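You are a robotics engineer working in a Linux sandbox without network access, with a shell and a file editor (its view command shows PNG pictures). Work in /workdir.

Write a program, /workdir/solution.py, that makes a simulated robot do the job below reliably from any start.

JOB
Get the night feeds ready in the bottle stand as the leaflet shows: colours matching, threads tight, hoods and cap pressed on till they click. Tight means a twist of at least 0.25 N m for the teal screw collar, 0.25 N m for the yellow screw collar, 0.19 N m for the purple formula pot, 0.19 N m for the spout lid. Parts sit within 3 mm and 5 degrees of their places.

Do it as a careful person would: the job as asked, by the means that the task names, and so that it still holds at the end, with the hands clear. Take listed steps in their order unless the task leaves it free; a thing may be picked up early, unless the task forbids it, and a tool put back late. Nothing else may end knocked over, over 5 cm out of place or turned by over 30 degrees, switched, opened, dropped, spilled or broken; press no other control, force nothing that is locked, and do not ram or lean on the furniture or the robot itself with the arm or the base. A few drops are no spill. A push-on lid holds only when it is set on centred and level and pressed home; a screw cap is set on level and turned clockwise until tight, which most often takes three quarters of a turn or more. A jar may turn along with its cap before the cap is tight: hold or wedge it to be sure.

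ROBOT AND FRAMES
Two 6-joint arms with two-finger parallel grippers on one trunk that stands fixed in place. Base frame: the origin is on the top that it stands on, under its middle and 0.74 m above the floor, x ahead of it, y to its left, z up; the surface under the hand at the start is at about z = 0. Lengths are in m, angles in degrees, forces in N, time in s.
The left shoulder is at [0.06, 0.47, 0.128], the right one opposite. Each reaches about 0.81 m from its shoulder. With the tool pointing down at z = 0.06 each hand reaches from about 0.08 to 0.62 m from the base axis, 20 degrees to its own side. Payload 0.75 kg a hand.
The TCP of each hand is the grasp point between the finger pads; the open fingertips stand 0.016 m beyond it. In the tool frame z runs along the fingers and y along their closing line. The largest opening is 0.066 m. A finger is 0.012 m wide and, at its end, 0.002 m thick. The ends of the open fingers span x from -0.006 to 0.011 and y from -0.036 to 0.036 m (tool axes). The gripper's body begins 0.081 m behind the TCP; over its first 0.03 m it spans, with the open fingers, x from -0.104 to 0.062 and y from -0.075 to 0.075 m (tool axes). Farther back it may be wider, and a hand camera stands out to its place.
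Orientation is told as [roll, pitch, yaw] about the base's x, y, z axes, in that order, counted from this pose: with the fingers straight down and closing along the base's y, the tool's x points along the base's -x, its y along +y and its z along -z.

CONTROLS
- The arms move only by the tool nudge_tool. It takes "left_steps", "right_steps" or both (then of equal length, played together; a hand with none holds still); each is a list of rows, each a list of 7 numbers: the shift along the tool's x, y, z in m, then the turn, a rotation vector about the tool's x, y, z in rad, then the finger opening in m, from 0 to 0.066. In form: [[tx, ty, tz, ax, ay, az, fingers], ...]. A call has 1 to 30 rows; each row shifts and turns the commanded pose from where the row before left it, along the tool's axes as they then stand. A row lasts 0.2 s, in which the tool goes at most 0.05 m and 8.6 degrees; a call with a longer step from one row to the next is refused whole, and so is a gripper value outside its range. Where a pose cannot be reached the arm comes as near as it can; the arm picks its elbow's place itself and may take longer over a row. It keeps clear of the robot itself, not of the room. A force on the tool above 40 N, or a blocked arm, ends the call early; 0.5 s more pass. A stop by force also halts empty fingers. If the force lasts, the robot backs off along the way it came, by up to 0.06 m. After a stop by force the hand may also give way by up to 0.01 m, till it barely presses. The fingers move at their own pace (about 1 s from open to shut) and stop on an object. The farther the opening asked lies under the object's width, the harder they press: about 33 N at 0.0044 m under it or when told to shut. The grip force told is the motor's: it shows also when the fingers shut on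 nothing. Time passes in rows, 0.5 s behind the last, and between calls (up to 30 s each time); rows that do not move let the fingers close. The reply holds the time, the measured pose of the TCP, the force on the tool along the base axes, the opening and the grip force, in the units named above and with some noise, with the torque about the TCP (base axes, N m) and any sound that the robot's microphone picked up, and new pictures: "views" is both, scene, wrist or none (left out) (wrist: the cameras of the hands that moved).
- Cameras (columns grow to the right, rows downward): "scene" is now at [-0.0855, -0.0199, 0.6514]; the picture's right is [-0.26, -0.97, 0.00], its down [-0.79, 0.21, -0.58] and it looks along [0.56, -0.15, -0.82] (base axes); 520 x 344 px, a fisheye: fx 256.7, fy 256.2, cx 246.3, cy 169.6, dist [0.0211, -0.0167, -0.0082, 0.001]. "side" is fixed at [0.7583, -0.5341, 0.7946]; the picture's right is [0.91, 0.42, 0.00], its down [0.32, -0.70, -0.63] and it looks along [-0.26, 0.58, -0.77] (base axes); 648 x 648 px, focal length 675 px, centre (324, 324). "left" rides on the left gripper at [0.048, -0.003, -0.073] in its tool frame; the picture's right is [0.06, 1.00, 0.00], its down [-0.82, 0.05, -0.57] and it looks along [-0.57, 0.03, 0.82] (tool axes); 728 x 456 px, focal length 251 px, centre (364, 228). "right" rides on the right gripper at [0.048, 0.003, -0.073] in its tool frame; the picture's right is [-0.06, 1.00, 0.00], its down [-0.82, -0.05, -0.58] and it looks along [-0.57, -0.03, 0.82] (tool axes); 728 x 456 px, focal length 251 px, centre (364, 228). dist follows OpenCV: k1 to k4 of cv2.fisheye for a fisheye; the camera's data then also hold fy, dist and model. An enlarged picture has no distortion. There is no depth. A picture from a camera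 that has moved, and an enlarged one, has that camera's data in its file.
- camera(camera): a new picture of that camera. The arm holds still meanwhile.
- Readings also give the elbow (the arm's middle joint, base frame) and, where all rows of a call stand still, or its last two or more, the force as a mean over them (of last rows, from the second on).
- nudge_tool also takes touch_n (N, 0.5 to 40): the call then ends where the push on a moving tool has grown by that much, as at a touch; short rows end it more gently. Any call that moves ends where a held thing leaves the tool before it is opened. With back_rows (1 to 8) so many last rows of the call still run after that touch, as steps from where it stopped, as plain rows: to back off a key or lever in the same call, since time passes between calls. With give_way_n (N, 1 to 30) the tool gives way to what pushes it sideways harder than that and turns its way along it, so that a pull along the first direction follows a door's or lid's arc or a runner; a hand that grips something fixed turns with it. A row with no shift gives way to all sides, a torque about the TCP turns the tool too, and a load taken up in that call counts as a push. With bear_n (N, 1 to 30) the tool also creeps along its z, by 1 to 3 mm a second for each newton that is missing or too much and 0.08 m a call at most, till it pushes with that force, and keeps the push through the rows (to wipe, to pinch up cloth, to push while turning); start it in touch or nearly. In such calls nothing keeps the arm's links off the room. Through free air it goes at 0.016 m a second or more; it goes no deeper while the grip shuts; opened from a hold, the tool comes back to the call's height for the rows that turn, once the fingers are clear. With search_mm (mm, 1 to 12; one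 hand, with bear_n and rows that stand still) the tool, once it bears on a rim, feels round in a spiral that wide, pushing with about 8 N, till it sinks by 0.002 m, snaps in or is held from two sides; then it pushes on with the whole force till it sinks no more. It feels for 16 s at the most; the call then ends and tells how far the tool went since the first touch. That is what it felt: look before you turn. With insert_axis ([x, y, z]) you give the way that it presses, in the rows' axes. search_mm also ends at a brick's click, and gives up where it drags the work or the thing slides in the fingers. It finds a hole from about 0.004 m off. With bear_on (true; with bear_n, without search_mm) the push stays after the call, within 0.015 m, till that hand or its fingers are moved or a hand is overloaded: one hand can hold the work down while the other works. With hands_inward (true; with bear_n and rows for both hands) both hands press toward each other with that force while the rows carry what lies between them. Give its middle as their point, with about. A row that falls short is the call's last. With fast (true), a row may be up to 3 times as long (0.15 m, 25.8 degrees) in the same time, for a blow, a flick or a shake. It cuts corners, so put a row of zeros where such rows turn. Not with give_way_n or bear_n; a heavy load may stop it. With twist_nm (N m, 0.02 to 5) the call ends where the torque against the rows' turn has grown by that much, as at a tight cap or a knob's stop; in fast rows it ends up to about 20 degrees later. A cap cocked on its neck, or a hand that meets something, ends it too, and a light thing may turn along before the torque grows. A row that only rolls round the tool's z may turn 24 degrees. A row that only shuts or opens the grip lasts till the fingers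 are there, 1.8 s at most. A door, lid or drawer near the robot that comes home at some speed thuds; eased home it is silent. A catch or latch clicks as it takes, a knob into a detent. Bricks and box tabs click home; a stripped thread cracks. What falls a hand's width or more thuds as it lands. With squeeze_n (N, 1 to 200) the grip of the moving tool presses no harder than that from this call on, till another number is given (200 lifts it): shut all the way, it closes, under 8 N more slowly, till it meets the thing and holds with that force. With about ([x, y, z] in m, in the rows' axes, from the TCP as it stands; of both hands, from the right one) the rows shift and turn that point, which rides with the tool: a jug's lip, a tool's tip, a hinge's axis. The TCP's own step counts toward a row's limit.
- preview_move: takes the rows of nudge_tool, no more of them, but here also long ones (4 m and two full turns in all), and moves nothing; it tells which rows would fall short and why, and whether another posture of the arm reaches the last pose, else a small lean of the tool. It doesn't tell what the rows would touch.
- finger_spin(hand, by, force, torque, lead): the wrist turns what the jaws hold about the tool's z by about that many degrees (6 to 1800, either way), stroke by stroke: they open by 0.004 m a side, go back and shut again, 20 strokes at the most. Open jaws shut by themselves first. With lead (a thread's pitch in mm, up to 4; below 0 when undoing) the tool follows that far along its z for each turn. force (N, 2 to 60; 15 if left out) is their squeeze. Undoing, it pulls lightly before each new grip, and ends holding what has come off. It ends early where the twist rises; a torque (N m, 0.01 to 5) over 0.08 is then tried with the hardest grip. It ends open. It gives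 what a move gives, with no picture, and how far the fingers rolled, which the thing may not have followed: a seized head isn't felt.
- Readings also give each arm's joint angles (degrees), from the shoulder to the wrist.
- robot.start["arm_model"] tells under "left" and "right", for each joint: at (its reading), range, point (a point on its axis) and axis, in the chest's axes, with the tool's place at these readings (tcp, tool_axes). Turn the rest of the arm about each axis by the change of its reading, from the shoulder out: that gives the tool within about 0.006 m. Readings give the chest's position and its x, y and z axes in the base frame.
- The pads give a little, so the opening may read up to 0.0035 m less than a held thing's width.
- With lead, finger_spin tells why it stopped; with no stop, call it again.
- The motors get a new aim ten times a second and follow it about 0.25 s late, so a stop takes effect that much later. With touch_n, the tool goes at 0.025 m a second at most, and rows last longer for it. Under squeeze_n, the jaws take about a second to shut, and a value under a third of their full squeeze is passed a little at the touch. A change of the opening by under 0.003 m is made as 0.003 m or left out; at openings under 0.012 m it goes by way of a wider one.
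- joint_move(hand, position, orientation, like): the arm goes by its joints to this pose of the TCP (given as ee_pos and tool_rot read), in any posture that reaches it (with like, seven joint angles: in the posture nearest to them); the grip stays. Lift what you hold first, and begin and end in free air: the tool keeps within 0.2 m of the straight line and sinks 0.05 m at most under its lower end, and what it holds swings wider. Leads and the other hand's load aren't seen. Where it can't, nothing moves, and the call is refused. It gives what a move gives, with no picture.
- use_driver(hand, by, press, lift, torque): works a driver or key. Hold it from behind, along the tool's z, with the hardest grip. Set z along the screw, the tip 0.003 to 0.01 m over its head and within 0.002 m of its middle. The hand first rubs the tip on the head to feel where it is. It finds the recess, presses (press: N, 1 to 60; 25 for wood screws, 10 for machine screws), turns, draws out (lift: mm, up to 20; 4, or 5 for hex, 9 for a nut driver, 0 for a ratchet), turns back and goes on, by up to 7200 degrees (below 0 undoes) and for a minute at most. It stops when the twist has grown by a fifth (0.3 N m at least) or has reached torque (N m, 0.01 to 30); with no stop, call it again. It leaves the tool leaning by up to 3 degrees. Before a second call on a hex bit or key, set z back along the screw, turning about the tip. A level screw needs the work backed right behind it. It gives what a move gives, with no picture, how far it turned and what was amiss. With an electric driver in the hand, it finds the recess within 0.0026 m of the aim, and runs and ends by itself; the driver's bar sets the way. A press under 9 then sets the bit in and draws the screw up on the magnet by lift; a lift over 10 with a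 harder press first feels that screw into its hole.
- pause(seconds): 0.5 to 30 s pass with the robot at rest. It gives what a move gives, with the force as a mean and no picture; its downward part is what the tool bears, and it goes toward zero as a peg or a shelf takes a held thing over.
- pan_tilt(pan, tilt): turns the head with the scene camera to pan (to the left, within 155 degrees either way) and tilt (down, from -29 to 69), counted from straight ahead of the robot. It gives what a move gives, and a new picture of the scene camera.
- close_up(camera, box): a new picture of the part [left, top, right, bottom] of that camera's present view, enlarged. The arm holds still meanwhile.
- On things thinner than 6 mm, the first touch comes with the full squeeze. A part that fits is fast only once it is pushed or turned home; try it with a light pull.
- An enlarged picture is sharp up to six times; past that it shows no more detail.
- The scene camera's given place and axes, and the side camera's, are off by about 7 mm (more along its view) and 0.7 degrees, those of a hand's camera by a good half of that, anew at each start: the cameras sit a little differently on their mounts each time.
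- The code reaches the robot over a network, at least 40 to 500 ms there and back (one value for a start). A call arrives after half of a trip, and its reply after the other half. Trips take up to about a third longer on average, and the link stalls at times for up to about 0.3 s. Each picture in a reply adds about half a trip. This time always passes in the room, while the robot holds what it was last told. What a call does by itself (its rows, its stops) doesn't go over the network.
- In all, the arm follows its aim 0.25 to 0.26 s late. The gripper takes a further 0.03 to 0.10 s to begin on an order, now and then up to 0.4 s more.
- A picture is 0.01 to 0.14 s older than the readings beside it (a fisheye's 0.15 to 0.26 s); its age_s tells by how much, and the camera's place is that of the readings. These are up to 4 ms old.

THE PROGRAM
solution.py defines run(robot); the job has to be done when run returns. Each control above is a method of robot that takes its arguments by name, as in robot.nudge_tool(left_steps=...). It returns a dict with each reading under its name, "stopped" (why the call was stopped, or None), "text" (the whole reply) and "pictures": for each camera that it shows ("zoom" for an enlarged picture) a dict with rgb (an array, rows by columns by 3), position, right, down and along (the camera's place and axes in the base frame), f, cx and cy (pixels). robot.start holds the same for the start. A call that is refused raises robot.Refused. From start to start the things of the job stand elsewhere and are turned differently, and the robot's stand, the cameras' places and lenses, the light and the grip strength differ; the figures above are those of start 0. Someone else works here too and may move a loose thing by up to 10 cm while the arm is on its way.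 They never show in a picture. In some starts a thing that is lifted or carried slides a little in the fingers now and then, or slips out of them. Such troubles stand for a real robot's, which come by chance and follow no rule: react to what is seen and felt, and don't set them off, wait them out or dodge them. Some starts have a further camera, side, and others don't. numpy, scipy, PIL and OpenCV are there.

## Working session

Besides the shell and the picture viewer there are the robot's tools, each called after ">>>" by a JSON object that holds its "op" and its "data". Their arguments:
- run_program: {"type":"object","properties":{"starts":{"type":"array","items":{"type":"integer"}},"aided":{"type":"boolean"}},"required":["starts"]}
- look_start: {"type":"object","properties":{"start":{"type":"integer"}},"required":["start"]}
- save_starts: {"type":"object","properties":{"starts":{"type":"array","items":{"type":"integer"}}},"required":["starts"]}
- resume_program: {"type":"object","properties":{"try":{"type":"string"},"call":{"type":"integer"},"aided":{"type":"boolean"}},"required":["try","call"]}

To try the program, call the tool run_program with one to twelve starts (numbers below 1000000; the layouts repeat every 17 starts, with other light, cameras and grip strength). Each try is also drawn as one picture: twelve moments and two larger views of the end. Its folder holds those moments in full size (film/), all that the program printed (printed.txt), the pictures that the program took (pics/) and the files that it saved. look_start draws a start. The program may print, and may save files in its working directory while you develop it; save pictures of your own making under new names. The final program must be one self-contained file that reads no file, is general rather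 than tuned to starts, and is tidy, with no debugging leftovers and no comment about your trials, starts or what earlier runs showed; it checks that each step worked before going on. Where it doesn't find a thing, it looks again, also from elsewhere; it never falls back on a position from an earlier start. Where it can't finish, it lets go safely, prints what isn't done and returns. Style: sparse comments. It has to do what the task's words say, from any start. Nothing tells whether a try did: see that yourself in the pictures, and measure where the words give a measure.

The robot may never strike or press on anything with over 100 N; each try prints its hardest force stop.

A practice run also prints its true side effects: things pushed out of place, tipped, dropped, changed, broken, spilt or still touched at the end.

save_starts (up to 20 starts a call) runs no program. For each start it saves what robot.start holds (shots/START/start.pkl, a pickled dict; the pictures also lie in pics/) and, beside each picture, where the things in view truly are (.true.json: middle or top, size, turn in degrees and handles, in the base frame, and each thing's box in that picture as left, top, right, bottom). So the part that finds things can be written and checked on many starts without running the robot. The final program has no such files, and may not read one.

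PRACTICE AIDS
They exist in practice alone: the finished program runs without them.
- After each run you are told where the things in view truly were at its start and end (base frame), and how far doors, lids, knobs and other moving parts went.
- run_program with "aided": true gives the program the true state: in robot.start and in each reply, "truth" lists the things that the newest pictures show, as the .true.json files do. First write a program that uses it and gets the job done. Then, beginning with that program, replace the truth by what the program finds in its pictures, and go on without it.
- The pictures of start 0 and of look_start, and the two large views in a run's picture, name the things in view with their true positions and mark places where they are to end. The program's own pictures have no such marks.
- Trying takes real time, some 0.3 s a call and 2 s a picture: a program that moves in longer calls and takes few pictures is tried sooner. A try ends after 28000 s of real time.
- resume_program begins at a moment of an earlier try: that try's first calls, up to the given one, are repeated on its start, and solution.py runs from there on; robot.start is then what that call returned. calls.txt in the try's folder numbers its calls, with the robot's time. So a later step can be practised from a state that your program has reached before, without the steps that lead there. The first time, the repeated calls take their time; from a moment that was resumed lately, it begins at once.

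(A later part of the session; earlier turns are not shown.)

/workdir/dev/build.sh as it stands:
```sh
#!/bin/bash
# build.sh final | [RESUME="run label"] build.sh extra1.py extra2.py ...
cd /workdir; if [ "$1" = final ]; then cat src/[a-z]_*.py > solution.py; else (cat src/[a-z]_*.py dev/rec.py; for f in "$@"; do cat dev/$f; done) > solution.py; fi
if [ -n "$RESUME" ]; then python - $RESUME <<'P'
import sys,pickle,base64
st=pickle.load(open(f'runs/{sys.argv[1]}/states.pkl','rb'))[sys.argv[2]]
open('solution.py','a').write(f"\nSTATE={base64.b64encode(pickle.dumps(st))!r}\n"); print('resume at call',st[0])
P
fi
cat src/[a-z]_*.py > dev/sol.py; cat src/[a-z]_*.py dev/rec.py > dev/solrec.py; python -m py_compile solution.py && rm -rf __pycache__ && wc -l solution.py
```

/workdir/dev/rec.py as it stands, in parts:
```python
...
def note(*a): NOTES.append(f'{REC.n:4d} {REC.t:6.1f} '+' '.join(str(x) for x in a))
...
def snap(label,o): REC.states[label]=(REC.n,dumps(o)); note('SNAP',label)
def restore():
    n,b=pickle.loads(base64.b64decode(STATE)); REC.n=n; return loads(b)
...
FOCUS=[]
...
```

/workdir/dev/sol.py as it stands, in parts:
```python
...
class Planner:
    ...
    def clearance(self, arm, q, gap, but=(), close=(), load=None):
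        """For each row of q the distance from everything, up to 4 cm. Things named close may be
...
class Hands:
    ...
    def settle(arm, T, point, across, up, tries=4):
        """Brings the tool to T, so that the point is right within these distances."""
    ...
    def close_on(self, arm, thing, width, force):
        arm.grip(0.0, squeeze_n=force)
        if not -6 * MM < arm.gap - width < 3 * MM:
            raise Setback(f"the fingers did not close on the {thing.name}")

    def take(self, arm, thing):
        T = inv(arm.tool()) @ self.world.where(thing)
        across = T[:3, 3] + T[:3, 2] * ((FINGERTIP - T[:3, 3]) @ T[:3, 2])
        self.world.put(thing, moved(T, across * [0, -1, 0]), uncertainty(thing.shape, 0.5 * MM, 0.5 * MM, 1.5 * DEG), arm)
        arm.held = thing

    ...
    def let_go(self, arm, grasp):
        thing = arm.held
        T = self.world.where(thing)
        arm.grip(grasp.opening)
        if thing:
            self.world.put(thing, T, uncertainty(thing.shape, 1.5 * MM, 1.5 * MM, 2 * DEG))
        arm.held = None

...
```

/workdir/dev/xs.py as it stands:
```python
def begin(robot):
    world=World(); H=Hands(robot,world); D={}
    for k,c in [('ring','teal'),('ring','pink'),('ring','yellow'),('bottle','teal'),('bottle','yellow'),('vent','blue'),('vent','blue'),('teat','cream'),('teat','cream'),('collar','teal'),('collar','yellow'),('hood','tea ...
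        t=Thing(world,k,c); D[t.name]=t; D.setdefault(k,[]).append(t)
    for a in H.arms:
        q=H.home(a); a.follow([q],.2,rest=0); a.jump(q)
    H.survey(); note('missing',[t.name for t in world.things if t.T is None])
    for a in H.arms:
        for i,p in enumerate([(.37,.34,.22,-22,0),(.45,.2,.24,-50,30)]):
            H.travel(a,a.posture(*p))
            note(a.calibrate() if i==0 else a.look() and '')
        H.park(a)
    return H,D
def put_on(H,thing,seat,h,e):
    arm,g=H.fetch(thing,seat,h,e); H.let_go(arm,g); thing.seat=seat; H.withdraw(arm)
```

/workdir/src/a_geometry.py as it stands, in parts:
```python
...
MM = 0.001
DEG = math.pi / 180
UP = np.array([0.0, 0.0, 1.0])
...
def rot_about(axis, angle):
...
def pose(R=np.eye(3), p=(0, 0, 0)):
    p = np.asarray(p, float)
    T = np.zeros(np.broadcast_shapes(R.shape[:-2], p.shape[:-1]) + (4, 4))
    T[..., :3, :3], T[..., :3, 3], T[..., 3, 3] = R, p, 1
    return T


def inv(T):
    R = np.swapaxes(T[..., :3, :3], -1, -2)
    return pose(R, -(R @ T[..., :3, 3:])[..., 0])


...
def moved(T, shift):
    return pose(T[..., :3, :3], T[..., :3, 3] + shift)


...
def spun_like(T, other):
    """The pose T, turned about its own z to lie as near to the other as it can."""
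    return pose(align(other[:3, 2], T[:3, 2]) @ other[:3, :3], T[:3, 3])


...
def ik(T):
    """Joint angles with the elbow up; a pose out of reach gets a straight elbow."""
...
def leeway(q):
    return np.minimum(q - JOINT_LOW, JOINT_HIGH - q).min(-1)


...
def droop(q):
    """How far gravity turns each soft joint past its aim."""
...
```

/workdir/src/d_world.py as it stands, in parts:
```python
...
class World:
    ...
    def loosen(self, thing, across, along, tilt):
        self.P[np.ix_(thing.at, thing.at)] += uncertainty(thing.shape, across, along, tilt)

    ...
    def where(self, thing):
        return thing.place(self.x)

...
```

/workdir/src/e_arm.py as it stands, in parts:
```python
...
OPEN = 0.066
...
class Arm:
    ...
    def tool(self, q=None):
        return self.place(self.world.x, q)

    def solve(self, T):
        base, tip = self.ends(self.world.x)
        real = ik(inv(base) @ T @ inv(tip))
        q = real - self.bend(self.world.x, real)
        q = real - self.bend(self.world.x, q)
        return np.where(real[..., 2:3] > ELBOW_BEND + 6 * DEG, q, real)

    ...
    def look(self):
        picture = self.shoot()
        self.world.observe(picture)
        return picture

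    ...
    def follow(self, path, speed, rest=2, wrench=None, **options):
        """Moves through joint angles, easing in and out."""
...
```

```bash
cd /workdir && cut -c1-4,12-200 runs/014_start32/notes.txt | sed 's/  */ /g' | awk '$1>26'; echo; cut -c1-4,12-200 runs/014_start15/notes.txt | sed 's/  */ /g' | sed -n '/PLAN cream/,$p' | grep -v glide
```

```text
 Fiution.py", line 1460, in run
 in(REC)
 ~~^^^^^
 Fiution.py", line 1480, in main
 H,D['teal bottle'],D['teal ring'],0,.0196); snap('bottle',(H,D))
 ^^^^^^^^^^^^^^^^^^^^^^^^^^^^^^^^^^^^^^^^^^
 Fiution.py", line 1477, in put_on
 ~~~~~~^^^^^^^^^^^^^^^^
 Fiution.py", line 1377, in fetch
 ck(arm, thing, grasp, first)
 ~~^^^^^^^^^^^^^^^^^^^^^^^^^^
 Fiution.py", line 1283, in pick
 proach(arm, thing, grasp, spin)
 ~~~~~~^^^^^^^^^^^^^^^^^^^^^^^^^
 Fiution.py", line 1262, in approach
 etback(f"the {thing.name} is not where it was")
<runSetback: the teal bottle is not where it was

 59 PLAN cream teat right 35 20
 61 look teat s0.85/92 t0.1 true[469, -144, 24] err[-6.7 -5.1 0.2] T0 y-69 | vent UNSEEN s0.00/0 t0.5 true[530, -27, 85] err[-6.8 -5.3 -0.7] T0 y14 
 63 look teat s0.85/114 t0.1 true[469, -144, 24] err[-6.7 -5.0 0.2] T0 y-69 | vent UNSEEN s0.00/0 t0.5 true[530, -27, 85] err[-6.8 -5.3 -0.8] T0 y14 
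 65 look teat s0.84/142 t0.2 true[469, -144, 24] err[-6.5 -5.1 0.1] T0 y-69 | vent UNSEEN s0.00/0 t0.4 true[530, -27, 85] err[-6.8 -5.3 -0.7] T0 y14 
 66 grip 0.0 {'squeeze_n': 3} 0.029 1.0
 68 look teat s0.62/96 t1.6 true[470, -144, 54] err[-7.1 -5.4 0.0] T0 y-69 | vent UNSEEN s0.00/0 t0.4 true[530, -27, 85] err[-6.8 -5.3 -0.8] T0 y14 
 71 look teat s0.51/101 t0.8 true[529, -28, 165] err[-5.7 -4.6 -0.5] T2 y5 | vent s0.85/38 t0.5 true[530, -27, 85] err[-6.7 -5.3 -0.7] T0 y14 
 73 look teat s0.59/100 t0.7 true[529, -27, 149] err[-6.2 -5.0 -1.0] T3 y5 | vent s0.84/39 t0.4 true[530, -27, 85] err[-6.7 -5.3 -0.7] T0 y14 
 74 trim [0.7 -0.1 2.8] [-0.5 -0.7 0.0] -> [-0.1 -0.8 -2.3] [-0.2 -0.0 -0.6] [ 0 0 -1 -1 1 -1]
 75 trim [-0.1 -0.8 -2.3] [-0.2 -0.0 -0.6] -> [-0.4 -0.3 -2.4] [-0.1 -0.1 -0.4] [ 0 0 0 -1 1 1]
 77 look teat s0.60/103 t2.2 true[531, -29, 145] err[-6.2 -4.3 -1.3] T1 y5 | vent s0.84/37 t0.4 true[530, -26, 85] err[-6.7 -6.2 -0.7] T0 y14 
 78 grip 0.0508 {} 0.0508 0.0
 80 look teat s0.84/84 t0.4 true[529, -26, 134] err[-7.3 -8.3 3.4] T0 y3 | vent UNSEEN s0.03/27 t0.5 true[529, -27, 85] err[-5.0 -5.1 -0.3] T0 y14 
 80 SNAP teat
 80 PLAN teal collar left 25 stop 12
 83 look collar s0.69/126 t0.1 true[604, 264, 14] err[-4.2 -6.3 -0.5] T0 y3 | bottle UNSEEN s0.00/0 t0.7 true[530, -27, 62] err[-6.0 -5.8 0.1] T0 y119 
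 85 look collar s0.71/154 t0.1 true[604, 264, 14] err[-4.0 -6.3 -0.6] T0 y3 | bottle UNSEEN s0.00/0 t0.7 true[530, -27, 62] err[-5.9 -5.7 0.1] T0 y119 
 87 look collar s0.63/195 t0.1 true[604, 264, 14] err[-3.8 -6.0 -0.6] T0 y3 | bottle UNSEEN s0.00/0 t0.7 true[530, -27, 62] err[-5.9 -5.7 0.1] T0 y119 
 88 trim [0.8 -1.7 -1.1] [0.2 -0.1 -0.2] -> [0.1 0.3 0.2] [0.4 0.2 0.3] [ 0 1 0 -1 -1 1]
 89 grip 0.0 {'squeeze_n': 25} 0.0551 21.6
 91 look collar s0.80/172 t0.4 true[604, 264, 43] err[-3.7 -6.2 -0.9] T0 y3 | bottle UNSEEN s0.00/0 t0.7 true[530, -27, 62] err[-5.9 -5.6 0.1] T0 y119 
 93 look collar s0.72/172 t0.4 true[406, 27, 37] err[-5.2 -4.9 1.0] T0 y-19 | bottle s0.82/81 t0.5 true[530, -27, 62] err[-5.9 -5.6 0.1] T0 y119 
 95 look collar s0.76/172 t0.5 true[406, 26, 12] err[-5.9 -4.6 0.9] T0 y-19 | bottle s0.85/86 t0.5 true[530, -27, 62] err[-5.9 -5.5 0.1] T0 y119 
 96 trim [-0.0 -1.5 2.6] [-0.2 -0.4 -0.0] -> [0.3 1.5 1.9] [0.3 -0.2 0.5] [ 0 0 0 -1 -1 1]
 97 trim [0.3 1.5 1.9] [0.3 -0.2 0.5] -> [-0.7 -0.4 0.7] [-0.2 0.0 0.3] [ 0 -1 0 1 1 -1]
 99 look collar s0.72/172 t0.3 true[406, 24, 10] err[-5.2 -4.7 0.0] T0 y-19 | bottle s0.85/86 t0.4 true[530, -27, 62] err[-5.9 -5.5 0.0] T0 y119 
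 100 grip 0.066 {} 0.066 0.1
 102 look collar s0.75/127 t0.6 true[406, 24, 10] err[-5.4 -5.1 -0.1] T0 y-19 | bottle s0.81/94 t0.4 true[530, -27, 62] err[-6.2 -6.0 0.1] T0 y119 
 102 PLAN teal collar left 40 16
 104 look collar s0.77/127 t0.4 true[406, 24, 10] err[-5.2 -5.3 -0.5] T0 y-19 | bottle UNSEEN s0.70/11 t0.4 true[530, -27, 62] err[-6.2 -5.9 0.1] T0 y119 
 106 look collar s0.70/167 t0.4 true[406, 24, 10] err[-5.2 -5.2 -0.5] T0 y-19 | bottle UNSEEN s0.00/10 t0.4 true[530, -27, 62] err[-6.2 -5.9 0.1] T0 y119 
 108 look collar s0.61/230 t0.4 true[406, 24, 10] err[-5.2 -5.2 -0.4] T0 y-19 | bottle UNSEEN s0.00/2 t0.4 true[530, -27, 62] err[-6.2 -5.9 0.1] T0 y119 
 109 grip 0.0 {'squeeze_n': 25} 0.0548 22.4
 111 look collar s0.64/203 t0.2 true[406, 23, 39] err[-5.3 -4.5 -0.1] T0 y-19 | bottle UNSEEN s0.00/0 t0.4 true[530, -27, 62] err[-6.3 -5.9 0.1] T0 y119 
 113 look collar s0.69/203 t0.3 true[530, -27, 178] err[-5.5 -5.9 -0.4] T1 y10 | bottle UNSEEN s0.00/0 t0.4 true[530, -27, 62] err[-6.3 -5.8 0.1] T0 y119 
 115 look collar s0.73/179 t0.5 true[530, -25, 130] err[-6.0 -5.9 0.1] T1 y9 | bottle s0.51/62 t0.3 true[530, -27, 62] err[-6.3 -5.8 0.1] T0 y119 
 116 trim [-0.2 -1.6 2.5] [0.2 -0.1 0.0] -> [1.8 0.2 6.0] [0.3 -0.1 0.7] [ 0 0 0 -1 -1 1]
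 117 trim [1.8 0.2 6.0] [0.3 -0.1 0.7] -> [-0.5 -0.8 -0.3] [0.0 0.2 0.2] [ 0 0 -1 1 1 -1]
 118 trim [-0.5 -0.8 -0.3] [0.0 0.2 0.2] -> [-0.1 -1.1 0.0] [-0.0 0.1 0.3] [ 0 0 0 -1 1 1]
 119 trim [-0.1 -1.1 0.0] [-0.0 0.1 0.3] -> [-0.1 -1.2 -0.1] [-0.0 0.1 0.3] [ 0 0 0 -1 -1 1]
 121 look collar s0.76/132 t0.7 true[529, -28, 116] err[-5.3 -5.0 -0.4] T0 y9 | bottle s0.57/84 t0.3 true[529, -28, 62] err[-5.3 -4.8 0.0] T0 y119 
 121 SNAP collar
```

```bash
cd /workdir && cat > dev/x4.py <<'E'
def lagw(arm):
    lag=ik(arm.aim)-arm.q+droop(arm.q); return f"lag{lag/DEG} f{np.array(arm.reply.get(arm.hand+'_mean force',arm.reply[arm.hand+'_ft_force']))} m{arm.reply[arm.hand+'_wrist_torque']}"
def arc(arm,axis,angle,drop=0):
    n=int(abs(angle)/(3*DEG))+1; s=np.arange(1,n+1)/n
    return arm.solve(moved(pose(rot_about(2,s*angle)),axis-UP*drop*s[:,None])@moved(arm.tool(),-axis))
def span(H,arm,axis,sign,close):
    q=arc(arm,axis,sign*120*DEG); ok=(leeway(q)>0)&(H.planner.clearance(arm,q,OPEN,but=close)>4*MM)
    return sign*120*DEG*np.argmin(np.r_[ok,False])/len(q)
def main(robot):
    H,D,arm,g=restore(); W=H.world; c=D['teal collar']; b=D['teal bottle']; FOCUS[:]=[c,b]; stack=[c,b,D['vent'][0],D['teat'][0]]
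    for i,F in enumerate([4,4,4,4,4,4,15,15]):
        axis=W.where(b)[:3,3]; w=np.r_[0,0,-F,0,0,0]
        arm.follow([arm.q],.03,wrench=w); note('press',F,lagw(arm))
        a=span(H,arm,axis,-1,stack)
        for k in range(2):
            arm.follow(arc(arm,axis,a/2),.06,wrench=w); note('turn',round(a/2/DEG),lagw(arm))
        W.loosen(c,.5*MM,.5*MM,DEG); W.loosen(b,.5*MM,0,DEG); arm.look()
        arm.follow([arm.q],.03)
        H.let_go(arm,g); a=span(H,arm,axis,1,stack); arm.follow(arc(arm,axis,a),.1); arm.look()
        T=spun_like(W.where(c),arm.tool()@inv(g.T))@g.T; H.settle(arm,T,arm.tool()[:3,3],1.5*MM,1.5*MM)
        H.close_on(arm,c,g.width,33); H.take(arm,c); snap(f's{i}',(H,D,arm,g))
E
RESUME="014_start15 collar" dev/build.sh xs.py x4.py
```

```text
resume at call 121
1500 solution.py
```

>>> {"op": "resume_program", "data": {"try": "014_start15", "call": 121, "aided": true}}

```text
start 15: the program ran to its end; ended at 375 s after 92 calls; force stops 0; side effects: feed teal collar is still touched; picture: runs/015_start15/film.png
truly, at the start (base frame, m): bottle stand middle [0.529, 0.058, 0.018], turned 90.0 degrees; teal feeding bottle middle [0.432, -0.312, 0.054], turned 82.0 degrees; vent tube middle [0.598, -0.254, 0.045], turned -8.0 degrees; silicone teat middle [0.52, -0.243, 0.024], turned -8.0 degrees; yellow feeding bottle middle [0.443, -0.232, 0.054], turned 122.0 degrees; vent tube middle [0.609, -0.174, 0.045], turned -8.0 degrees; silicone teat middle [0.469, -0.144, 0.024], turned -69.0 degrees; pink formula pot middle [0.548, -0.328, 0.025], turned 82.0 degrees; teal screw collar middle [0.604, 0.264, 0.014], turned 3.0 degrees; teal bottle hood middle [0.448, 0.256, 0.031], turned 3.0 degrees; yellow screw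 collar middle [0.6, 0.344, 0.014], turned 3.0 degrees; yellow bottle hood middle [0.444, 0.336, 0.031], turned 3.0 degrees; purple formula pot middle [0.448, 0.416, 0.029], turned 93.0 degrees; spout lid middle [0.557, 0.422, 0.023], turned 93.0 degrees; spout cap middle [0.524, 0.3, 0.012], turned 3.0 degrees; night feed leaflet middle [0.182, -0.045, 0.133], turned 96.0 degrees
truly, at the end (base frame, m): bottle stand middle [0.529, 0.059, 0.018], turned 90.0 degrees; teal feeding bottle middle [0.53, -0.027, 0.062], turned 75.0 degrees; vent tube middle [0.598, -0.254, 0.045], turned -8.0 degrees; silicone teat middle [0.52, -0.243, 0.024], turned -8.0 degrees; yellow feeding bottle middle [0.443, -0.232, 0.054], turned 122.0 degrees; vent tube middle [0.53, -0.027, 0.085], turned -34.0 degrees; silicone teat middle [0.53, -0.028, 0.134], turned -45.0 degrees; pink formula pot middle [0.548, -0.328, 0.025], turned 82.0 degrees; teal screw collar middle [0.53, -0.028, 0.114], turned 44.0 degrees; teal bottle hood middle [0.448, 0.256, 0.031], turned 3.0 degrees; yellow screw collar middle [0.6, 0.344, 0.014], turned 3.0 degrees; yellow bottle hood middle [0.444, 0.336, 0.031], turned 3.0 degrees; purple formula pot middle [0.448, 0.416, 0.029], turned 93.0 degrees; spout lid middle [0.557, 0.422, 0.023], turned 93.0 degrees; spout cap middle [0.524, 0.3, 0.012], turned 3.0 degrees; silicone mat middle [0.529, 0.058, 0.002], turned 90.0 degrees
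```

```bash
cd /workdir && ls runs | tail -2; cat > dev/n.sh <<'E'
#!/bin/bash
d=${1:-$(ls /workdir/runs | tail -1)}; sed -E 's/^ *([0-9]+) +[0-9.]+ /\1 /; s/  +/ /g' /workdir/runs/$d/notes.txt | cut -c1-${2:-190}
E
chmod +x dev/n.sh; dev/n.sh | grep -v 'trim\|grip\|SNAP'
```

```text
014_start32
015_start15
122 press 4 lag[-0.2 1.4 0.3 0.1 1.3 0.3] f[4.4 -3.2 7.5] m[-0.22, -0.08, 0.06]
123 turn -16 lag[0.8 1.6 -0.1 0.1 0.7 0.6] f[-11.0 6.8 3.7] m[-0.15, 0.06, 0.16]
124 turn -16 lag[0.7 1.8 -0.2 0.8 0.6 0.4] f[-11.8 6.3 4.5] m[-0.05, 0.05, 0.17]
125 look collar s0.68/135 t2.1 true[525, -27, 116] err[-3.3 -6.2 -0.4] T3 y-24 | bottle s0.59/81 t1.3 true[527, -28, 63] err[-3.5 -4.8 -1.0] T3 y116 
129 look collar s0.79/137 t0.5 true[530, -28, 115] err[-6.7 -6.1 0.3] T0 y-24 | bottle s0.60/83 t0.9 true[530, -28, 62] err[-6.7 -5.2 0.0] T0 y116 
133 press 4 lag[-0.0 -0.1 0.1 0.2 0.8 -0.1] f[12.1 -12.6 1.9] m[-0.1, -0.09, 0.01]
134 turn -22 lag[0.6 1.1 0.8 0.2 0.1 0.4] f[-2.8 0.1 5.4] m[0.07, 0.26, 0.01]
135 turn -22 lag[0.9 0.2 2.9 0.4 -0.7 1.1] f[-9.0 4.0 4.9] m[0.23, 0.22, 0.1]
136 look collar s0.79/119 t1.2 true[527, -26, 115] err[-5.0 -8.1 0.3] T2 y-70 | bottle s0.59/84 t1.6 true[528, -27, 62] err[-4.9 -6.7 0.0] T1 y110 
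140 look collar s0.80/151 t0.3 true[530, -27, 115] err[-8.0 -7.5 0.1] T0 y-70 | bottle s0.65/106 t0.9 true[530, -27, 62] err[-7.7 -7.2 -0.0] T0 y110 
145 press 4 lag[-0.0 0.5 0.6 0.1 0.6 -0.4] f[4.5 -4.2 3.9] m[-0.11, -0.08, -0.06]
146 turn -22 lag[0.6 1.4 0.2 0.0 0.5 0.4] f[-9.2 6.0 3.7] m[-0.16, 0.0, 0.13]
147 turn -22 lag[0.9 1.5 0.4 0.0 0.3 1.0] f[-13.5 7.8 3.0] m[-0.12, 0.09, 0.17]
148 look collar s0.79/150 t1.7 true[526, -27, 115] err[-5.0 -7.1 0.0] T2 y-115 | bottle s0.60/80 t1.4 true[528, -28, 63] err[-5.5 -5.8 -1.0] T2 y103 
152 look collar s0.79/150 t0.5 true[530, -28, 115] err[-8.0 -6.8 -0.4] T0 y-115 | bottle s0.50/80 t1.3 true[530, -28, 62] err[-7.8 -5.9 -0.0] T0 y102 
158 press 4 lag[0.2 0.5 0.5 -0.2 0.9 -0.1] f[8.0 -8.2 4.4] m[-0.15, -0.15, -0.1]
159 turn -21 lag[0.4 1.3 0.4 0.2 0.2 0.3] f[-10.6 7.4 1.9] m[-0.26, -0.11, 0.14]
160 turn -21 lag[0.7 1.1 1.1 0.6 0.1 0.6] f[-12.6 7.3 2.9] m[-0.24, 0.02, 0.2]
161 look collar s0.76/121 t2.0 true[527, -28, 115] err[-6.2 -6.3 -0.3] T2 y-158 | bottle s0.61/83 t2.1 true[529, -27, 63] err[-7.3 -6.3 -1.0] T2 y91 
165 look collar s0.75/157 t0.6 true[531, -26, 114] err[-9.2 -8.9 0.2] T0 y-159 | bottle s0.52/79 t1.9 true[531, -26, 62] err[-9.4 -7.6 -0.1] T0 y90 
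168 press 4 lag[0.3 -0.2 0.4 0.0 0.8 -0.1] f[7.9 -8.6 1.4] m[-0.11, -0.12, -0.04]
169 turn -21 lag[0.8 1.2 0.6 -0.3 0.1 0.8] f[-7.9 4.4 3.2] m[-0.06, 0.14, 0.1]
170 turn -21 lag[0.8 1.3 0.8 0.3 0.0 0.4] f[-12.8 7.3 3.8] m[-0.11, 0.0, 0.06]
171 look collar s0.73/143 t2.0 true[525, -27, 115] err[-4.7 -6.7 -0.3] T3 y159 | bottle s0.60/83 t2.2 true[527, -27, 63] err[-4.5 -6.6 -1.1] T3 y81 
175 look collar s0.79/158 t0.1 true[529, -28, 114] err[-7.8 -6.7 0.2] T0 y159 | bottle s0.50/81 t2.3 true[529, -28, 62] err[-6.9 -5.5 -0.1] T0 y81 
180 press 4 lag[-0.0 -0.1 0.3 0.3 0.5 -0.3] f[10.3 -10.9 2.2] m[0.06, 0.0, 0.03]
181 turn -21 lag[0.6 1.0 1.1 -0.0 -0.3 0.5] f[-9.8 5.9 3.9] m[0.04, 0.12, 0.09]
182 turn -21 lag[0.9 1.8 -0.2 0.0 0.7 0.6] f[-13.2 7.1 3.5] m[-0.03, 0.01, 0.15]
183 look collar s0.79/150 t1.7 true[526, -24, 114] err[-5.5 -8.1 0.4] T2 y116 | bottle s0.59/82 t1.3 true[528, -26, 63] err[-6.2 -7.0 -1.1] T2 y78 
187 look collar s0.78/174 t0.3 true[529, -27, 114] err[-8.6 -6.6 0.3] T0 y116 | bottle s0.58/85 t0.6 true[529, -27, 62] err[-7.9 -6.5 -0.1] T0 y77 
190 press 15 lag[0.4 1.7 1.6 0.0 1.5 0.0] f[3.4 -4.9 9.5] m[-0.25, -0.34, -0.12]
191 turn -22 lag[1.1 3.0 1.6 0.4 1.3 0.4] f[-6.9 2.2 13.6] m[0.05, -0.13, 0.12]
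192 turn -22 lag[1.9 3.1 2.0 1.6 0.9 0.2] f[-10.7 2.5 16.3] m[0.06, 0.04, 0.19]
193 look collar s0.64/138 t4.0 true[525, -19, 115] err[-5.8 -5.9 -0.5] T6 y75 | bottle s0.67/135 t4.7 true[527, -23, 64] err[-5.3 -7.8 -2.2] T6 y73 
197 look collar s0.82/136 t0.5 true[529, -27, 113] err[-8.8 -4.1 1.0] T0 y74 | bottle s0.70/140 t0.8 true[529, -27, 62] err[-8.0 -4.8 0.1] T0 y72 
201 press 15 lag[0.7 1.9 1.3 1.0 1.3 0.1] f[0.5 -3.5 10.4] m[-0.38, -0.09, 0.1]
202 turn -16 lag[1.4 3.1 1.4 1.1 1.6 0.3] f[-8.6 2.4 14.4] m[-0.15, -0.2, 0.22]
203 turn -16 lag[2.3 3.9 0.7 1.4 1.7 0.6] f[-13.5 4.3 15.9] m[-0.05, 0.01, 0.21]
204 look collar s0.68/135 t5.7 true[521, -20, 115] err[-5.6 -5.5 0.3] T7 y42 | bottle s0.66/137 t5.0 true[526, -23, 64] err[-5.6 -7.8 -1.4] T7 y72 
208 look collar s0.75/140 t0.2 true[530, -26, 113] err[-9.7 -5.8 2.0] T0 y42 | bottle s0.69/138 t0.9 true[530, -26, 62] err[-8.8 -6.4 1.3] T0 y73 
```

```bash
cd /workdir && wc -l src/* dev/*.py && cat dev/build.sh && cat src/a_geometry.py src/b_shapes.py
```

```text
   167 src/a_geometry.py
   125 src/b_shapes.py
   263 src/c_vision.py
   260 src/d_world.py
   209 src/e_arm.py
   160 src/f_plan.py
   200 src/g_hands.py
    23 dev/col.py
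    53 dev/dry.py
    34 dev/e1.py
    11 dev/e2.py
    31 dev/e3.py
    25 dev/e3m.py
    16 dev/e4m.py
    16 dev/e5m.py
    18 dev/ecommon.py
    59 dev/fing.py
    13 dev/fing2.py
    88 dev/fit0.py
   111 dev/geom.py
    34 dev/j.py
    20 dev/j2.py
    21 dev/j3.py
   105 dev/kin.py
    19 dev/logs.py
    11 dev/mont.py
    20 dev/overview.py
    21 dev/plot.py
    78 dev/rec.py
    82 dev/refine.py
    13 dev/shapes0.py
  1384 dev/sol.py
  1462 dev/solrec.py
     8 dev/t.py
    46 dev/t1.py
    29 dev/t2.py
    20 dev/v.py
    13 dev/x1.py
     6 dev/x2.py
    20 dev/x3.py
    21 dev/x4.py
    15 dev/xs.py
  5330 total
#!/bin/bash
# build.sh final | [RESUME="run label"] build.sh extra1.py extra2.py ...
cd /workdir; if [ "$1" = final ]; then cat src/[a-z]_*.py > solution.py; else (cat src/[a-z]_*.py dev/rec.py; for f in "$@"; do cat dev/$f; done) > solution.py; fi
if [ -n "$RESUME" ]; then python - $RESUME <<'P'
import sys,pickle,base64
st=pickle.load(open(f'runs/{sys.argv[1]}/states.pkl','rb'))[sys.argv[2]]
open('solution.py','a').write(f"\nSTATE={base64.b64encode(pickle.dumps(st))!r}\n"); print('resume at call',st[0])
P
fi
cat src/[a-z]_*.py > dev/sol.py; cat src/[a-z]_*.py dev/rec.py > dev/solrec.py; python -m py_compile solution.py && rm -rf __pycache__ && wc -l solution.py
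"""Assembles the night feed set in the bottle stand, in the order of the leaflet."""
import itertools
import math

import cv2
import numpy as np
from scipy.spatial.distance import cdist
from scipy.spatial.transform import Rotation

# ---------------------------------------------------------------- geometry

MM = 0.001
DEG = math.pi / 180
UP = np.array([0.0, 0.0, 1.0])
R_DOWN = np.diag([-1.0, 1.0, -1.0])


def norm(v):
    return np.linalg.norm(v, axis=-1)


def unit(v):
    return v / np.maximum(norm(v), 1e-12)[..., None]


def rot(v):
    v = np.array(v, float)
    return Rotation.from_rotvec(v.reshape(-1, 3)).as_matrix().reshape(v.shape + (3,))


def rot_about(axis, angle):
    angle = np.asarray(angle, float)
    i, j = (axis + 1) % 3, (axis + 2) % 3
    R = np.zeros(angle.shape + (3, 3))
    R[..., axis, axis] = 1
    R[..., i, i] = R[..., j, j] = np.cos(angle)
    R[..., j, i] = np.sin(angle)
    R[..., i, j] = -R[..., j, i]
    return R


def pose(R=np.eye(3), p=(0, 0, 0)):
    p = np.asarray(p, float)
    T = np.zeros(np.broadcast_shapes(R.shape[:-2], p.shape[:-1]) + (4, 4))
    T[..., :3, :3], T[..., :3, 3], T[..., 3, 3] = R, p, 1
    return T


def inv(T):
    R = np.swapaxes(T[..., :3, :3], -1, -2)
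    return pose(R, -(R @ T[..., :3, 3:])[..., 0])


def apply(T, points):
    return points @ np.swapaxes(T[..., :3, :3], -1, -2) + T[..., None, :3, 3]


def moved(T, shift):
    return pose(T[..., :3, :3], T[..., :3, 3] + shift)


def motion(x):
    """The pose for a shift and a rotation vector; offset() is its inverse."""
    return pose(rot(x[..., 3:]), x[..., :3])


def offset(T):
    turn = Rotation.from_matrix(T[..., :3, :3].reshape(-1, 3, 3)).as_rotvec()
    return np.concatenate([T[..., :3, 3], turn.reshape(T.shape[:-2] + (3,))], -1)


def align(a, b):
    """The least rotation that takes direction a to direction b."""
    v = np.cross(a, b)
    axis = unit(v) if norm(v) > 1e-9 else np.array([1.0, 0.0, 0.0])
    return rot(axis * math.atan2(norm(v), a @ b))


def blend(A, B, shares):
    shares = np.asarray(shares, float)[..., None]
    return pose(A[:3, :3] @ rot(shares * offset(inv(A) @ B)[3:]), A[:3, 3] + shares * (B - A)[:3, 3])


def spun(T, angle):
    return T @ pose(rot_about(2, angle))


def spun_like(T, other):
    """The pose T, turned about its own z to lie as near to the other as it can."""
    return pose(align(other[:3, 2], T[:3, 2]) @ other[:3, :3], T[:3, 3])


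def along(T, distance):
    return moved(T, distance * T[..., :3, 2])


def tilt_of(T):
    return np.arccos(np.clip(T[..., 2, 2], -1, 1))


def lean(azimuth, tilt):
    """Tool axes with the fingers tilted from straight down toward the azimuth, camera below."""
    return rot_about(2, azimuth) @ rot_about(1, -np.asarray(tilt)) @ R_DOWN


# ---------------------------------------------------------------- kinematics

UPPER_ARM, FOREARM, HAND, ELBOW_BEND = 0.30585, 0.30, 0.1997, math.atan2(0.05955, 0.3)
JOINT_LOW = DEG * np.array([-120, -90, 24, -115, 12, -168])
JOINT_HIGH = DEG * np.array([120, 66, 165, 115, 120, 168])
MIRROR = {"left": np.array([-1, 1, 1, -1, 1, -1]), "right": np.ones(6)}


def chain(q):
    """Elbow, wrist, the six joint axes and the tool pose, from the shoulder."""
    frames = [rot_about(2, q[..., 0])]
    for j, axis in enumerate((1, 1, 2, 1, 2), 1):
        frames.append(frames[-1] @ rot_about(axis, q[..., j]))
    elbow = frames[1] @ (UPPER_ARM * np.array([math.sin(ELBOW_BEND), 0, math.cos(ELBOW_BEND)]))
    wrist = elbow + FOREARM * frames[2][..., 2]
    axes = np.stack([F[..., axis] for F, axis in zip(frames, (2, 1, 1, 2, 1, 2))], -2)
    return elbow, wrist, axes, pose(frames[5], wrist + HAND * frames[5][..., 2])


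def fk(q):
    return chain(q)[3]


def ik(T):
    """Joint angles with the elbow up; a pose out of reach gets a straight elbow."""
    x, y, z = np.moveaxis(T[..., :3, 3] - HAND * T[..., :3, 2], -1, 0)
    cosine = (x * x + y * y + z * z - UPPER_ARM ** 2 - FOREARM ** 2) / (2 * UPPER_ARM * FOREARM)
    fold = np.arccos(np.clip(cosine, -1, 1))
    q0 = np.arctan2(y, x)
    rise = np.arctan2(FOREARM * np.sin(fold), UPPER_ARM + FOREARM * np.cos(fold))
    q1 = np.arctan2(np.hypot(x, y), z) - rise - ELBOW_BEND
    q2 = fold + ELBOW_BEND
    M = rot_about(1, -q1 - q2) @ rot_about(2, -q0) @ T[..., :3, :3]
    return np.stack([q0, q1, q2, np.arctan2(M[..., 1, 2], M[..., 0, 2]), tilt_of(M),
                     np.arctan2(M[..., 2, 1], -M[..., 2, 0])], -1)


def leeway(q):
    return np.minimum(q - JOINT_LOW, JOINT_HIGH - q).min(-1)


def mileage(path):
    """Distance gone at each point of a path of joint angles, with turns counted as well."""
    shifts = norm(np.diff(fk(path)[:, :3, 3], axis=0))
    return np.r_[0, np.cumsum(np.maximum(shifts, 0.2 * np.abs(np.diff(path, axis=0)).max(1)))]


def jacobian(q):
    elbow, wrist, axes, T = chain(q)
    pivots = np.array([np.zeros(3), np.zeros(3), elbow, wrist, wrist, wrist])
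    return np.vstack([np.cross(axes, T[:3, 3] - pivots).T, axes.T])


def droop(q):
    """How far gravity turns each soft joint past its aim."""
    elbow, wrist, _, T = chain(q)
    out = np.stack([np.cos(q[..., 0]), np.sin(q[..., 0]), 0 * q[..., 0]], -1)
    re, rw, rt = [(p * out).sum(-1) for p in (elbow, wrist, T[..., :3, 3])]
    return DEG * np.stack([0 * re, re + 1.25 * rw + 0.75 * rt, 1.45 * (rt - re),
                           0 * re, 0.08 + 1.2 * (rt - rw), 0 * re], -1)


# ---------------------------------------------------------------- the parts

class Shape:
    """A solid of revolution. Its rows (radius mm, height mm, flags) run outward along the foot,
    up the outside and in over the top. 'e' marks a visible crease; 'x' gives the following
    strip another colour than the part's."""

    def __init__(self, rows):
        self.points = MM * np.array([row[:2] for row in rows], float)
        flags = [row[2] if len(row) > 2 else "" for row in rows]
        self.crease = np.array(["e" in f for f in flags])
        self.own = np.array(["x" not in f for f in flags[:-1]])
        step = np.diff(self.points, axis=0)
        self.length = norm(step)
        self.normal = np.c_[step[:, 1], -step[:, 0]] / self.length[:, None]
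        self.radius, self.height = self.points.max(0)
        self.middle = UP * self.height / 2
        self.bound = math.hypot(self.radius, self.height / 2)
        outer = self.normal[:, 0] > 1e-3
        low, high = self.points[:-1][outer], self.points[1:][outer]
        self.drums = np.c_[np.maximum(low[:, 0], high[:, 0]), low[:, 1], high[:, 1]]
        levels = np.r_[0.0, np.linspace(0, self.height, 2 + int(self.height / 0.02)),
                       self.drums[self.drums[:, 0].argmax(), 1]]
        radii = [self.radius_at(z) for z in levels]
        radii[0] /= 2
        a = np.arange(10) * math.pi / 5
        self.skin = np.vstack([np.c_[r * np.cos(a), r * np.sin(a), z + 0 * a]
                               for r, z in zip(radii, levels)])

    def radius_at(self, z):
        r, low, high = self.drums.T
        return r[(low - MM <= z) & (z <= high + MM)].max(initial=0)

    def distance(self, points):
        """Signed distance of points (own frame) from the filled solid."""
        r, z = norm(points[:, :2])[:, None], points[:, 2:]
        radius, low, high = self.drums.T
        dr, dz = r - radius, np.maximum(low - z, z - high)
        outside = np.hypot(np.maximum(dr, 0), np.maximum(dz, 0))
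        return (outside + np.minimum(np.maximum(dr, dz), 0)).min(1)

    def cast(self, eye, rays):
        """Depth and strip of the nearest hit of each ray (own frame)."""
        p, (nr, nz) = self.points[:-1], self.normal.T
        k = nr * p[:, 0] + nz * (p[:, 1] - eye[2])
        dx, dy, dz = rays[:, 0:1], rays[:, 1:2], rays[:, 2:3]
        a = nr ** 2 * (dx * dx + dy * dy) - (nz * dz) ** 2
        b = nr ** 2 * (dx * eye[0] + dy * eye[1]) + k * nz * dz
        c = nr ** 2 * (eye[:2] @ eye[:2]) - k ** 2
        with np.errstate(all="ignore"):
            root = np.where(np.abs(nr) < 1e-6, 0.0, np.sqrt(b * b - a * c))
            t = np.stack([(-b - root) / a, (-b + root) / a])
            x, y, z = eye[0] + t * dx, eye[1] + t * dy, eye[2] + t * dz - p[:, 1]
            r = np.hypot(x, y)
            run, off = z * nr - (r - p[:, 0]) * nz, z * nz + (r - p[:, 0]) * nr
            hit = ((t > 0) & (run >= 0) & (run <= self.length) & (np.abs(off) < 1e-6)
                   & (nr * (x * dx + y * dy) + nz * dz * r < 0))
        t = np.where(hit, t, np.inf).min(0)
        return t.min(1), t.argmin(1)

    def edges(self, eye, step):
        """Points and tangents of the outline and the creases as seen from the eye (own frame)."""
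        p, n = self.points, self.normal
        rho, phi = max(norm(eye[:2]), 1e-6), math.atan2(eye[1], eye[0])
        facing = n[:, 1] * (eye[2] - p[:-1, 1]) - n[:, 0] * p[:-1, 0]
        points, tangents = [], []
        for i, (r, z) in enumerate(p):
            before, after = max(i - 1, 0), min(i, len(n) - 1)
            if r < 1e-4 or not (self.own[before] or self.own[after]):
                continue
            count = max(12, int(2 * math.pi * r / step))
            a = (np.arange(count) + 0.5) * 2 * math.pi / count
            f0, f1 = [n[k, 0] * rho * np.cos(a) + facing[k] for k in (before, after)]
            convex = n[before, 0] * n[after, 1] - n[before, 1] * n[after, 0] > -1e-9
            keep = (f0 * f1 < 0) & convex
            if self.crease[i] or self.own[before] != self.own[after]:
                keep |= (f0 > 0) & (f1 > 0)
            a = a[keep] + phi
            points.append(np.c_[r * np.cos(a), r * np.sin(a), z + 0 * a])
            tangents.append(np.c_[-np.sin(a), np.cos(a), 0 * a])
        for i in np.nonzero((n[:, 0] > 1e-3) & self.own)[0]:
            cosine, count = -facing[i] / (n[i, 0] * rho), int(self.length[i] / step + 0.6)
            if abs(cosine) >= 1 or count == 0:
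                continue
            r, z = (p[i] + (np.arange(count)[:, None] + 0.5) / count * (p[i + 1] - p[i])).T
            for a in (phi + math.acos(cosine), phi - math.acos(cosine)):
                c, s = math.cos(a), math.sin(a)
                points.append(np.c_[r * c, r * s, z])
                tangents.append(np.tile([-n[i, 1] * c, -n[i, 1] * s, n[i, 0]], (count, 1)))
        return np.vstack(points), np.vstack(tangents)


SHAPES = {kind: Shape(rows) for kind, rows in {
    "ring": [(28, 0), (31.9, 0), (31.9, 19.6), (28.9, 19.6), (27.7, 18.4, "e"), (27.7, 0.1, "x"),
             (0, 0.1)],
    "peg": [(0, 0), (8, 0), (8, 35, "e"), (4.5, 35, "x"), (4.5, 1, "x"), (0, 1)],
    "bottle": [(0, 0, "x"), (24, 0, "x"), (27, 3, "x"), (27, 23.1), (27, 31.2, "x"), (27, 64.3),
               (27, 73.3, "x"), (27, 76, "x"), (25, 81, "x"), (20, 86, "x"), (20, 100, "x"),
               (18, 100, "x"), (18, 86, "x"), (0, 3)],
    "vent": [(0, 0), (2, 0), (3.8, 4), (3.8, 62), (14, 62), (16.5, 66), (16.5, 68.5), (21, 68.5),
             (21, 71), (11.5, 71), (11.5, 79.4), (9.9, 81), (0, 81)],
    "teat": [(12, 0), (21, 0), (21, 2.6), (15.4, 2.6), (15.4, 12.3), (13.6, 18.2), (7.4, 23.7),
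             (5.1, 28.2), (5.1, 30.5), (5.8, 35.3), (3.5, 40), (0, 40)],
    "collar": [(22, 0), (27.7, 0), (27.7, 11.4), (24.4, 11.4), (24.4, 19, "e"), (16.1, 19, "e"),
               (16.1, 17)],
    "hood": [(25, 0), (28, 0), (28, 32.4), (25.4, 45.1), (18.1, 52.3), (13, 53.5), (0, 54)],
    "base pot": [(0, 0), (27, 0), (27, 42, "e"), (24.7, 42, "e"), (24.7, 20, "x"), (0, 27)],
    "top pot": [(0, 0), (23, 0), (23, 8), (27, 8), (27, 50, "e"), (24.5, 50, "e"), (24.5, 29, "x"),
                (0, 35)],
    "lid": [(0, 0, "x"), (23, 0, "x"), (23, 8, "x"), (27, 8.1), (27, 18.2, "e"), (18.7, 24.6),
            (10.4, 31), (10.4, 38, "e"), (7.5, 38, "e"), (7.5, 28)],
    "cap": [(11, 0), (14, 0), (14, 14.4), (12.6, 16), (0, 16)],
}.items()}

# Windows of hue (middle, half width), saturation and brightness, with the trays at grey 110.
COLOURS = {
    "teal": (181, 20, 0.33, 2, 22, 999), "yellow": (43.5, 9, 0.55, 2, 40, 999),
    "pink": (351, 18, 0.30, 0.85, 30, 999), "purple": (274, 32, 0.25, 2, 20, 999),
    "orange": (24, 8, 0.66, 2, 50, 999), "blue": (214, 16, 0.40, 2, 25, 999),
    "cream": (46, 7, 0.16, 0.47, 70, 999), "white": (0, 999, -1, 0.17, 135, 999),
    "grey": (0, 999, -1, 0.19, -99, 150), "shaded cream": (42, 14, 0.10, 0.62, 40, 999),
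    "shaded white": (0, 999, -1, 0.30, 40, 999), "wood": (33, 12, 0.22, 0.7, 30, 999),
}
```

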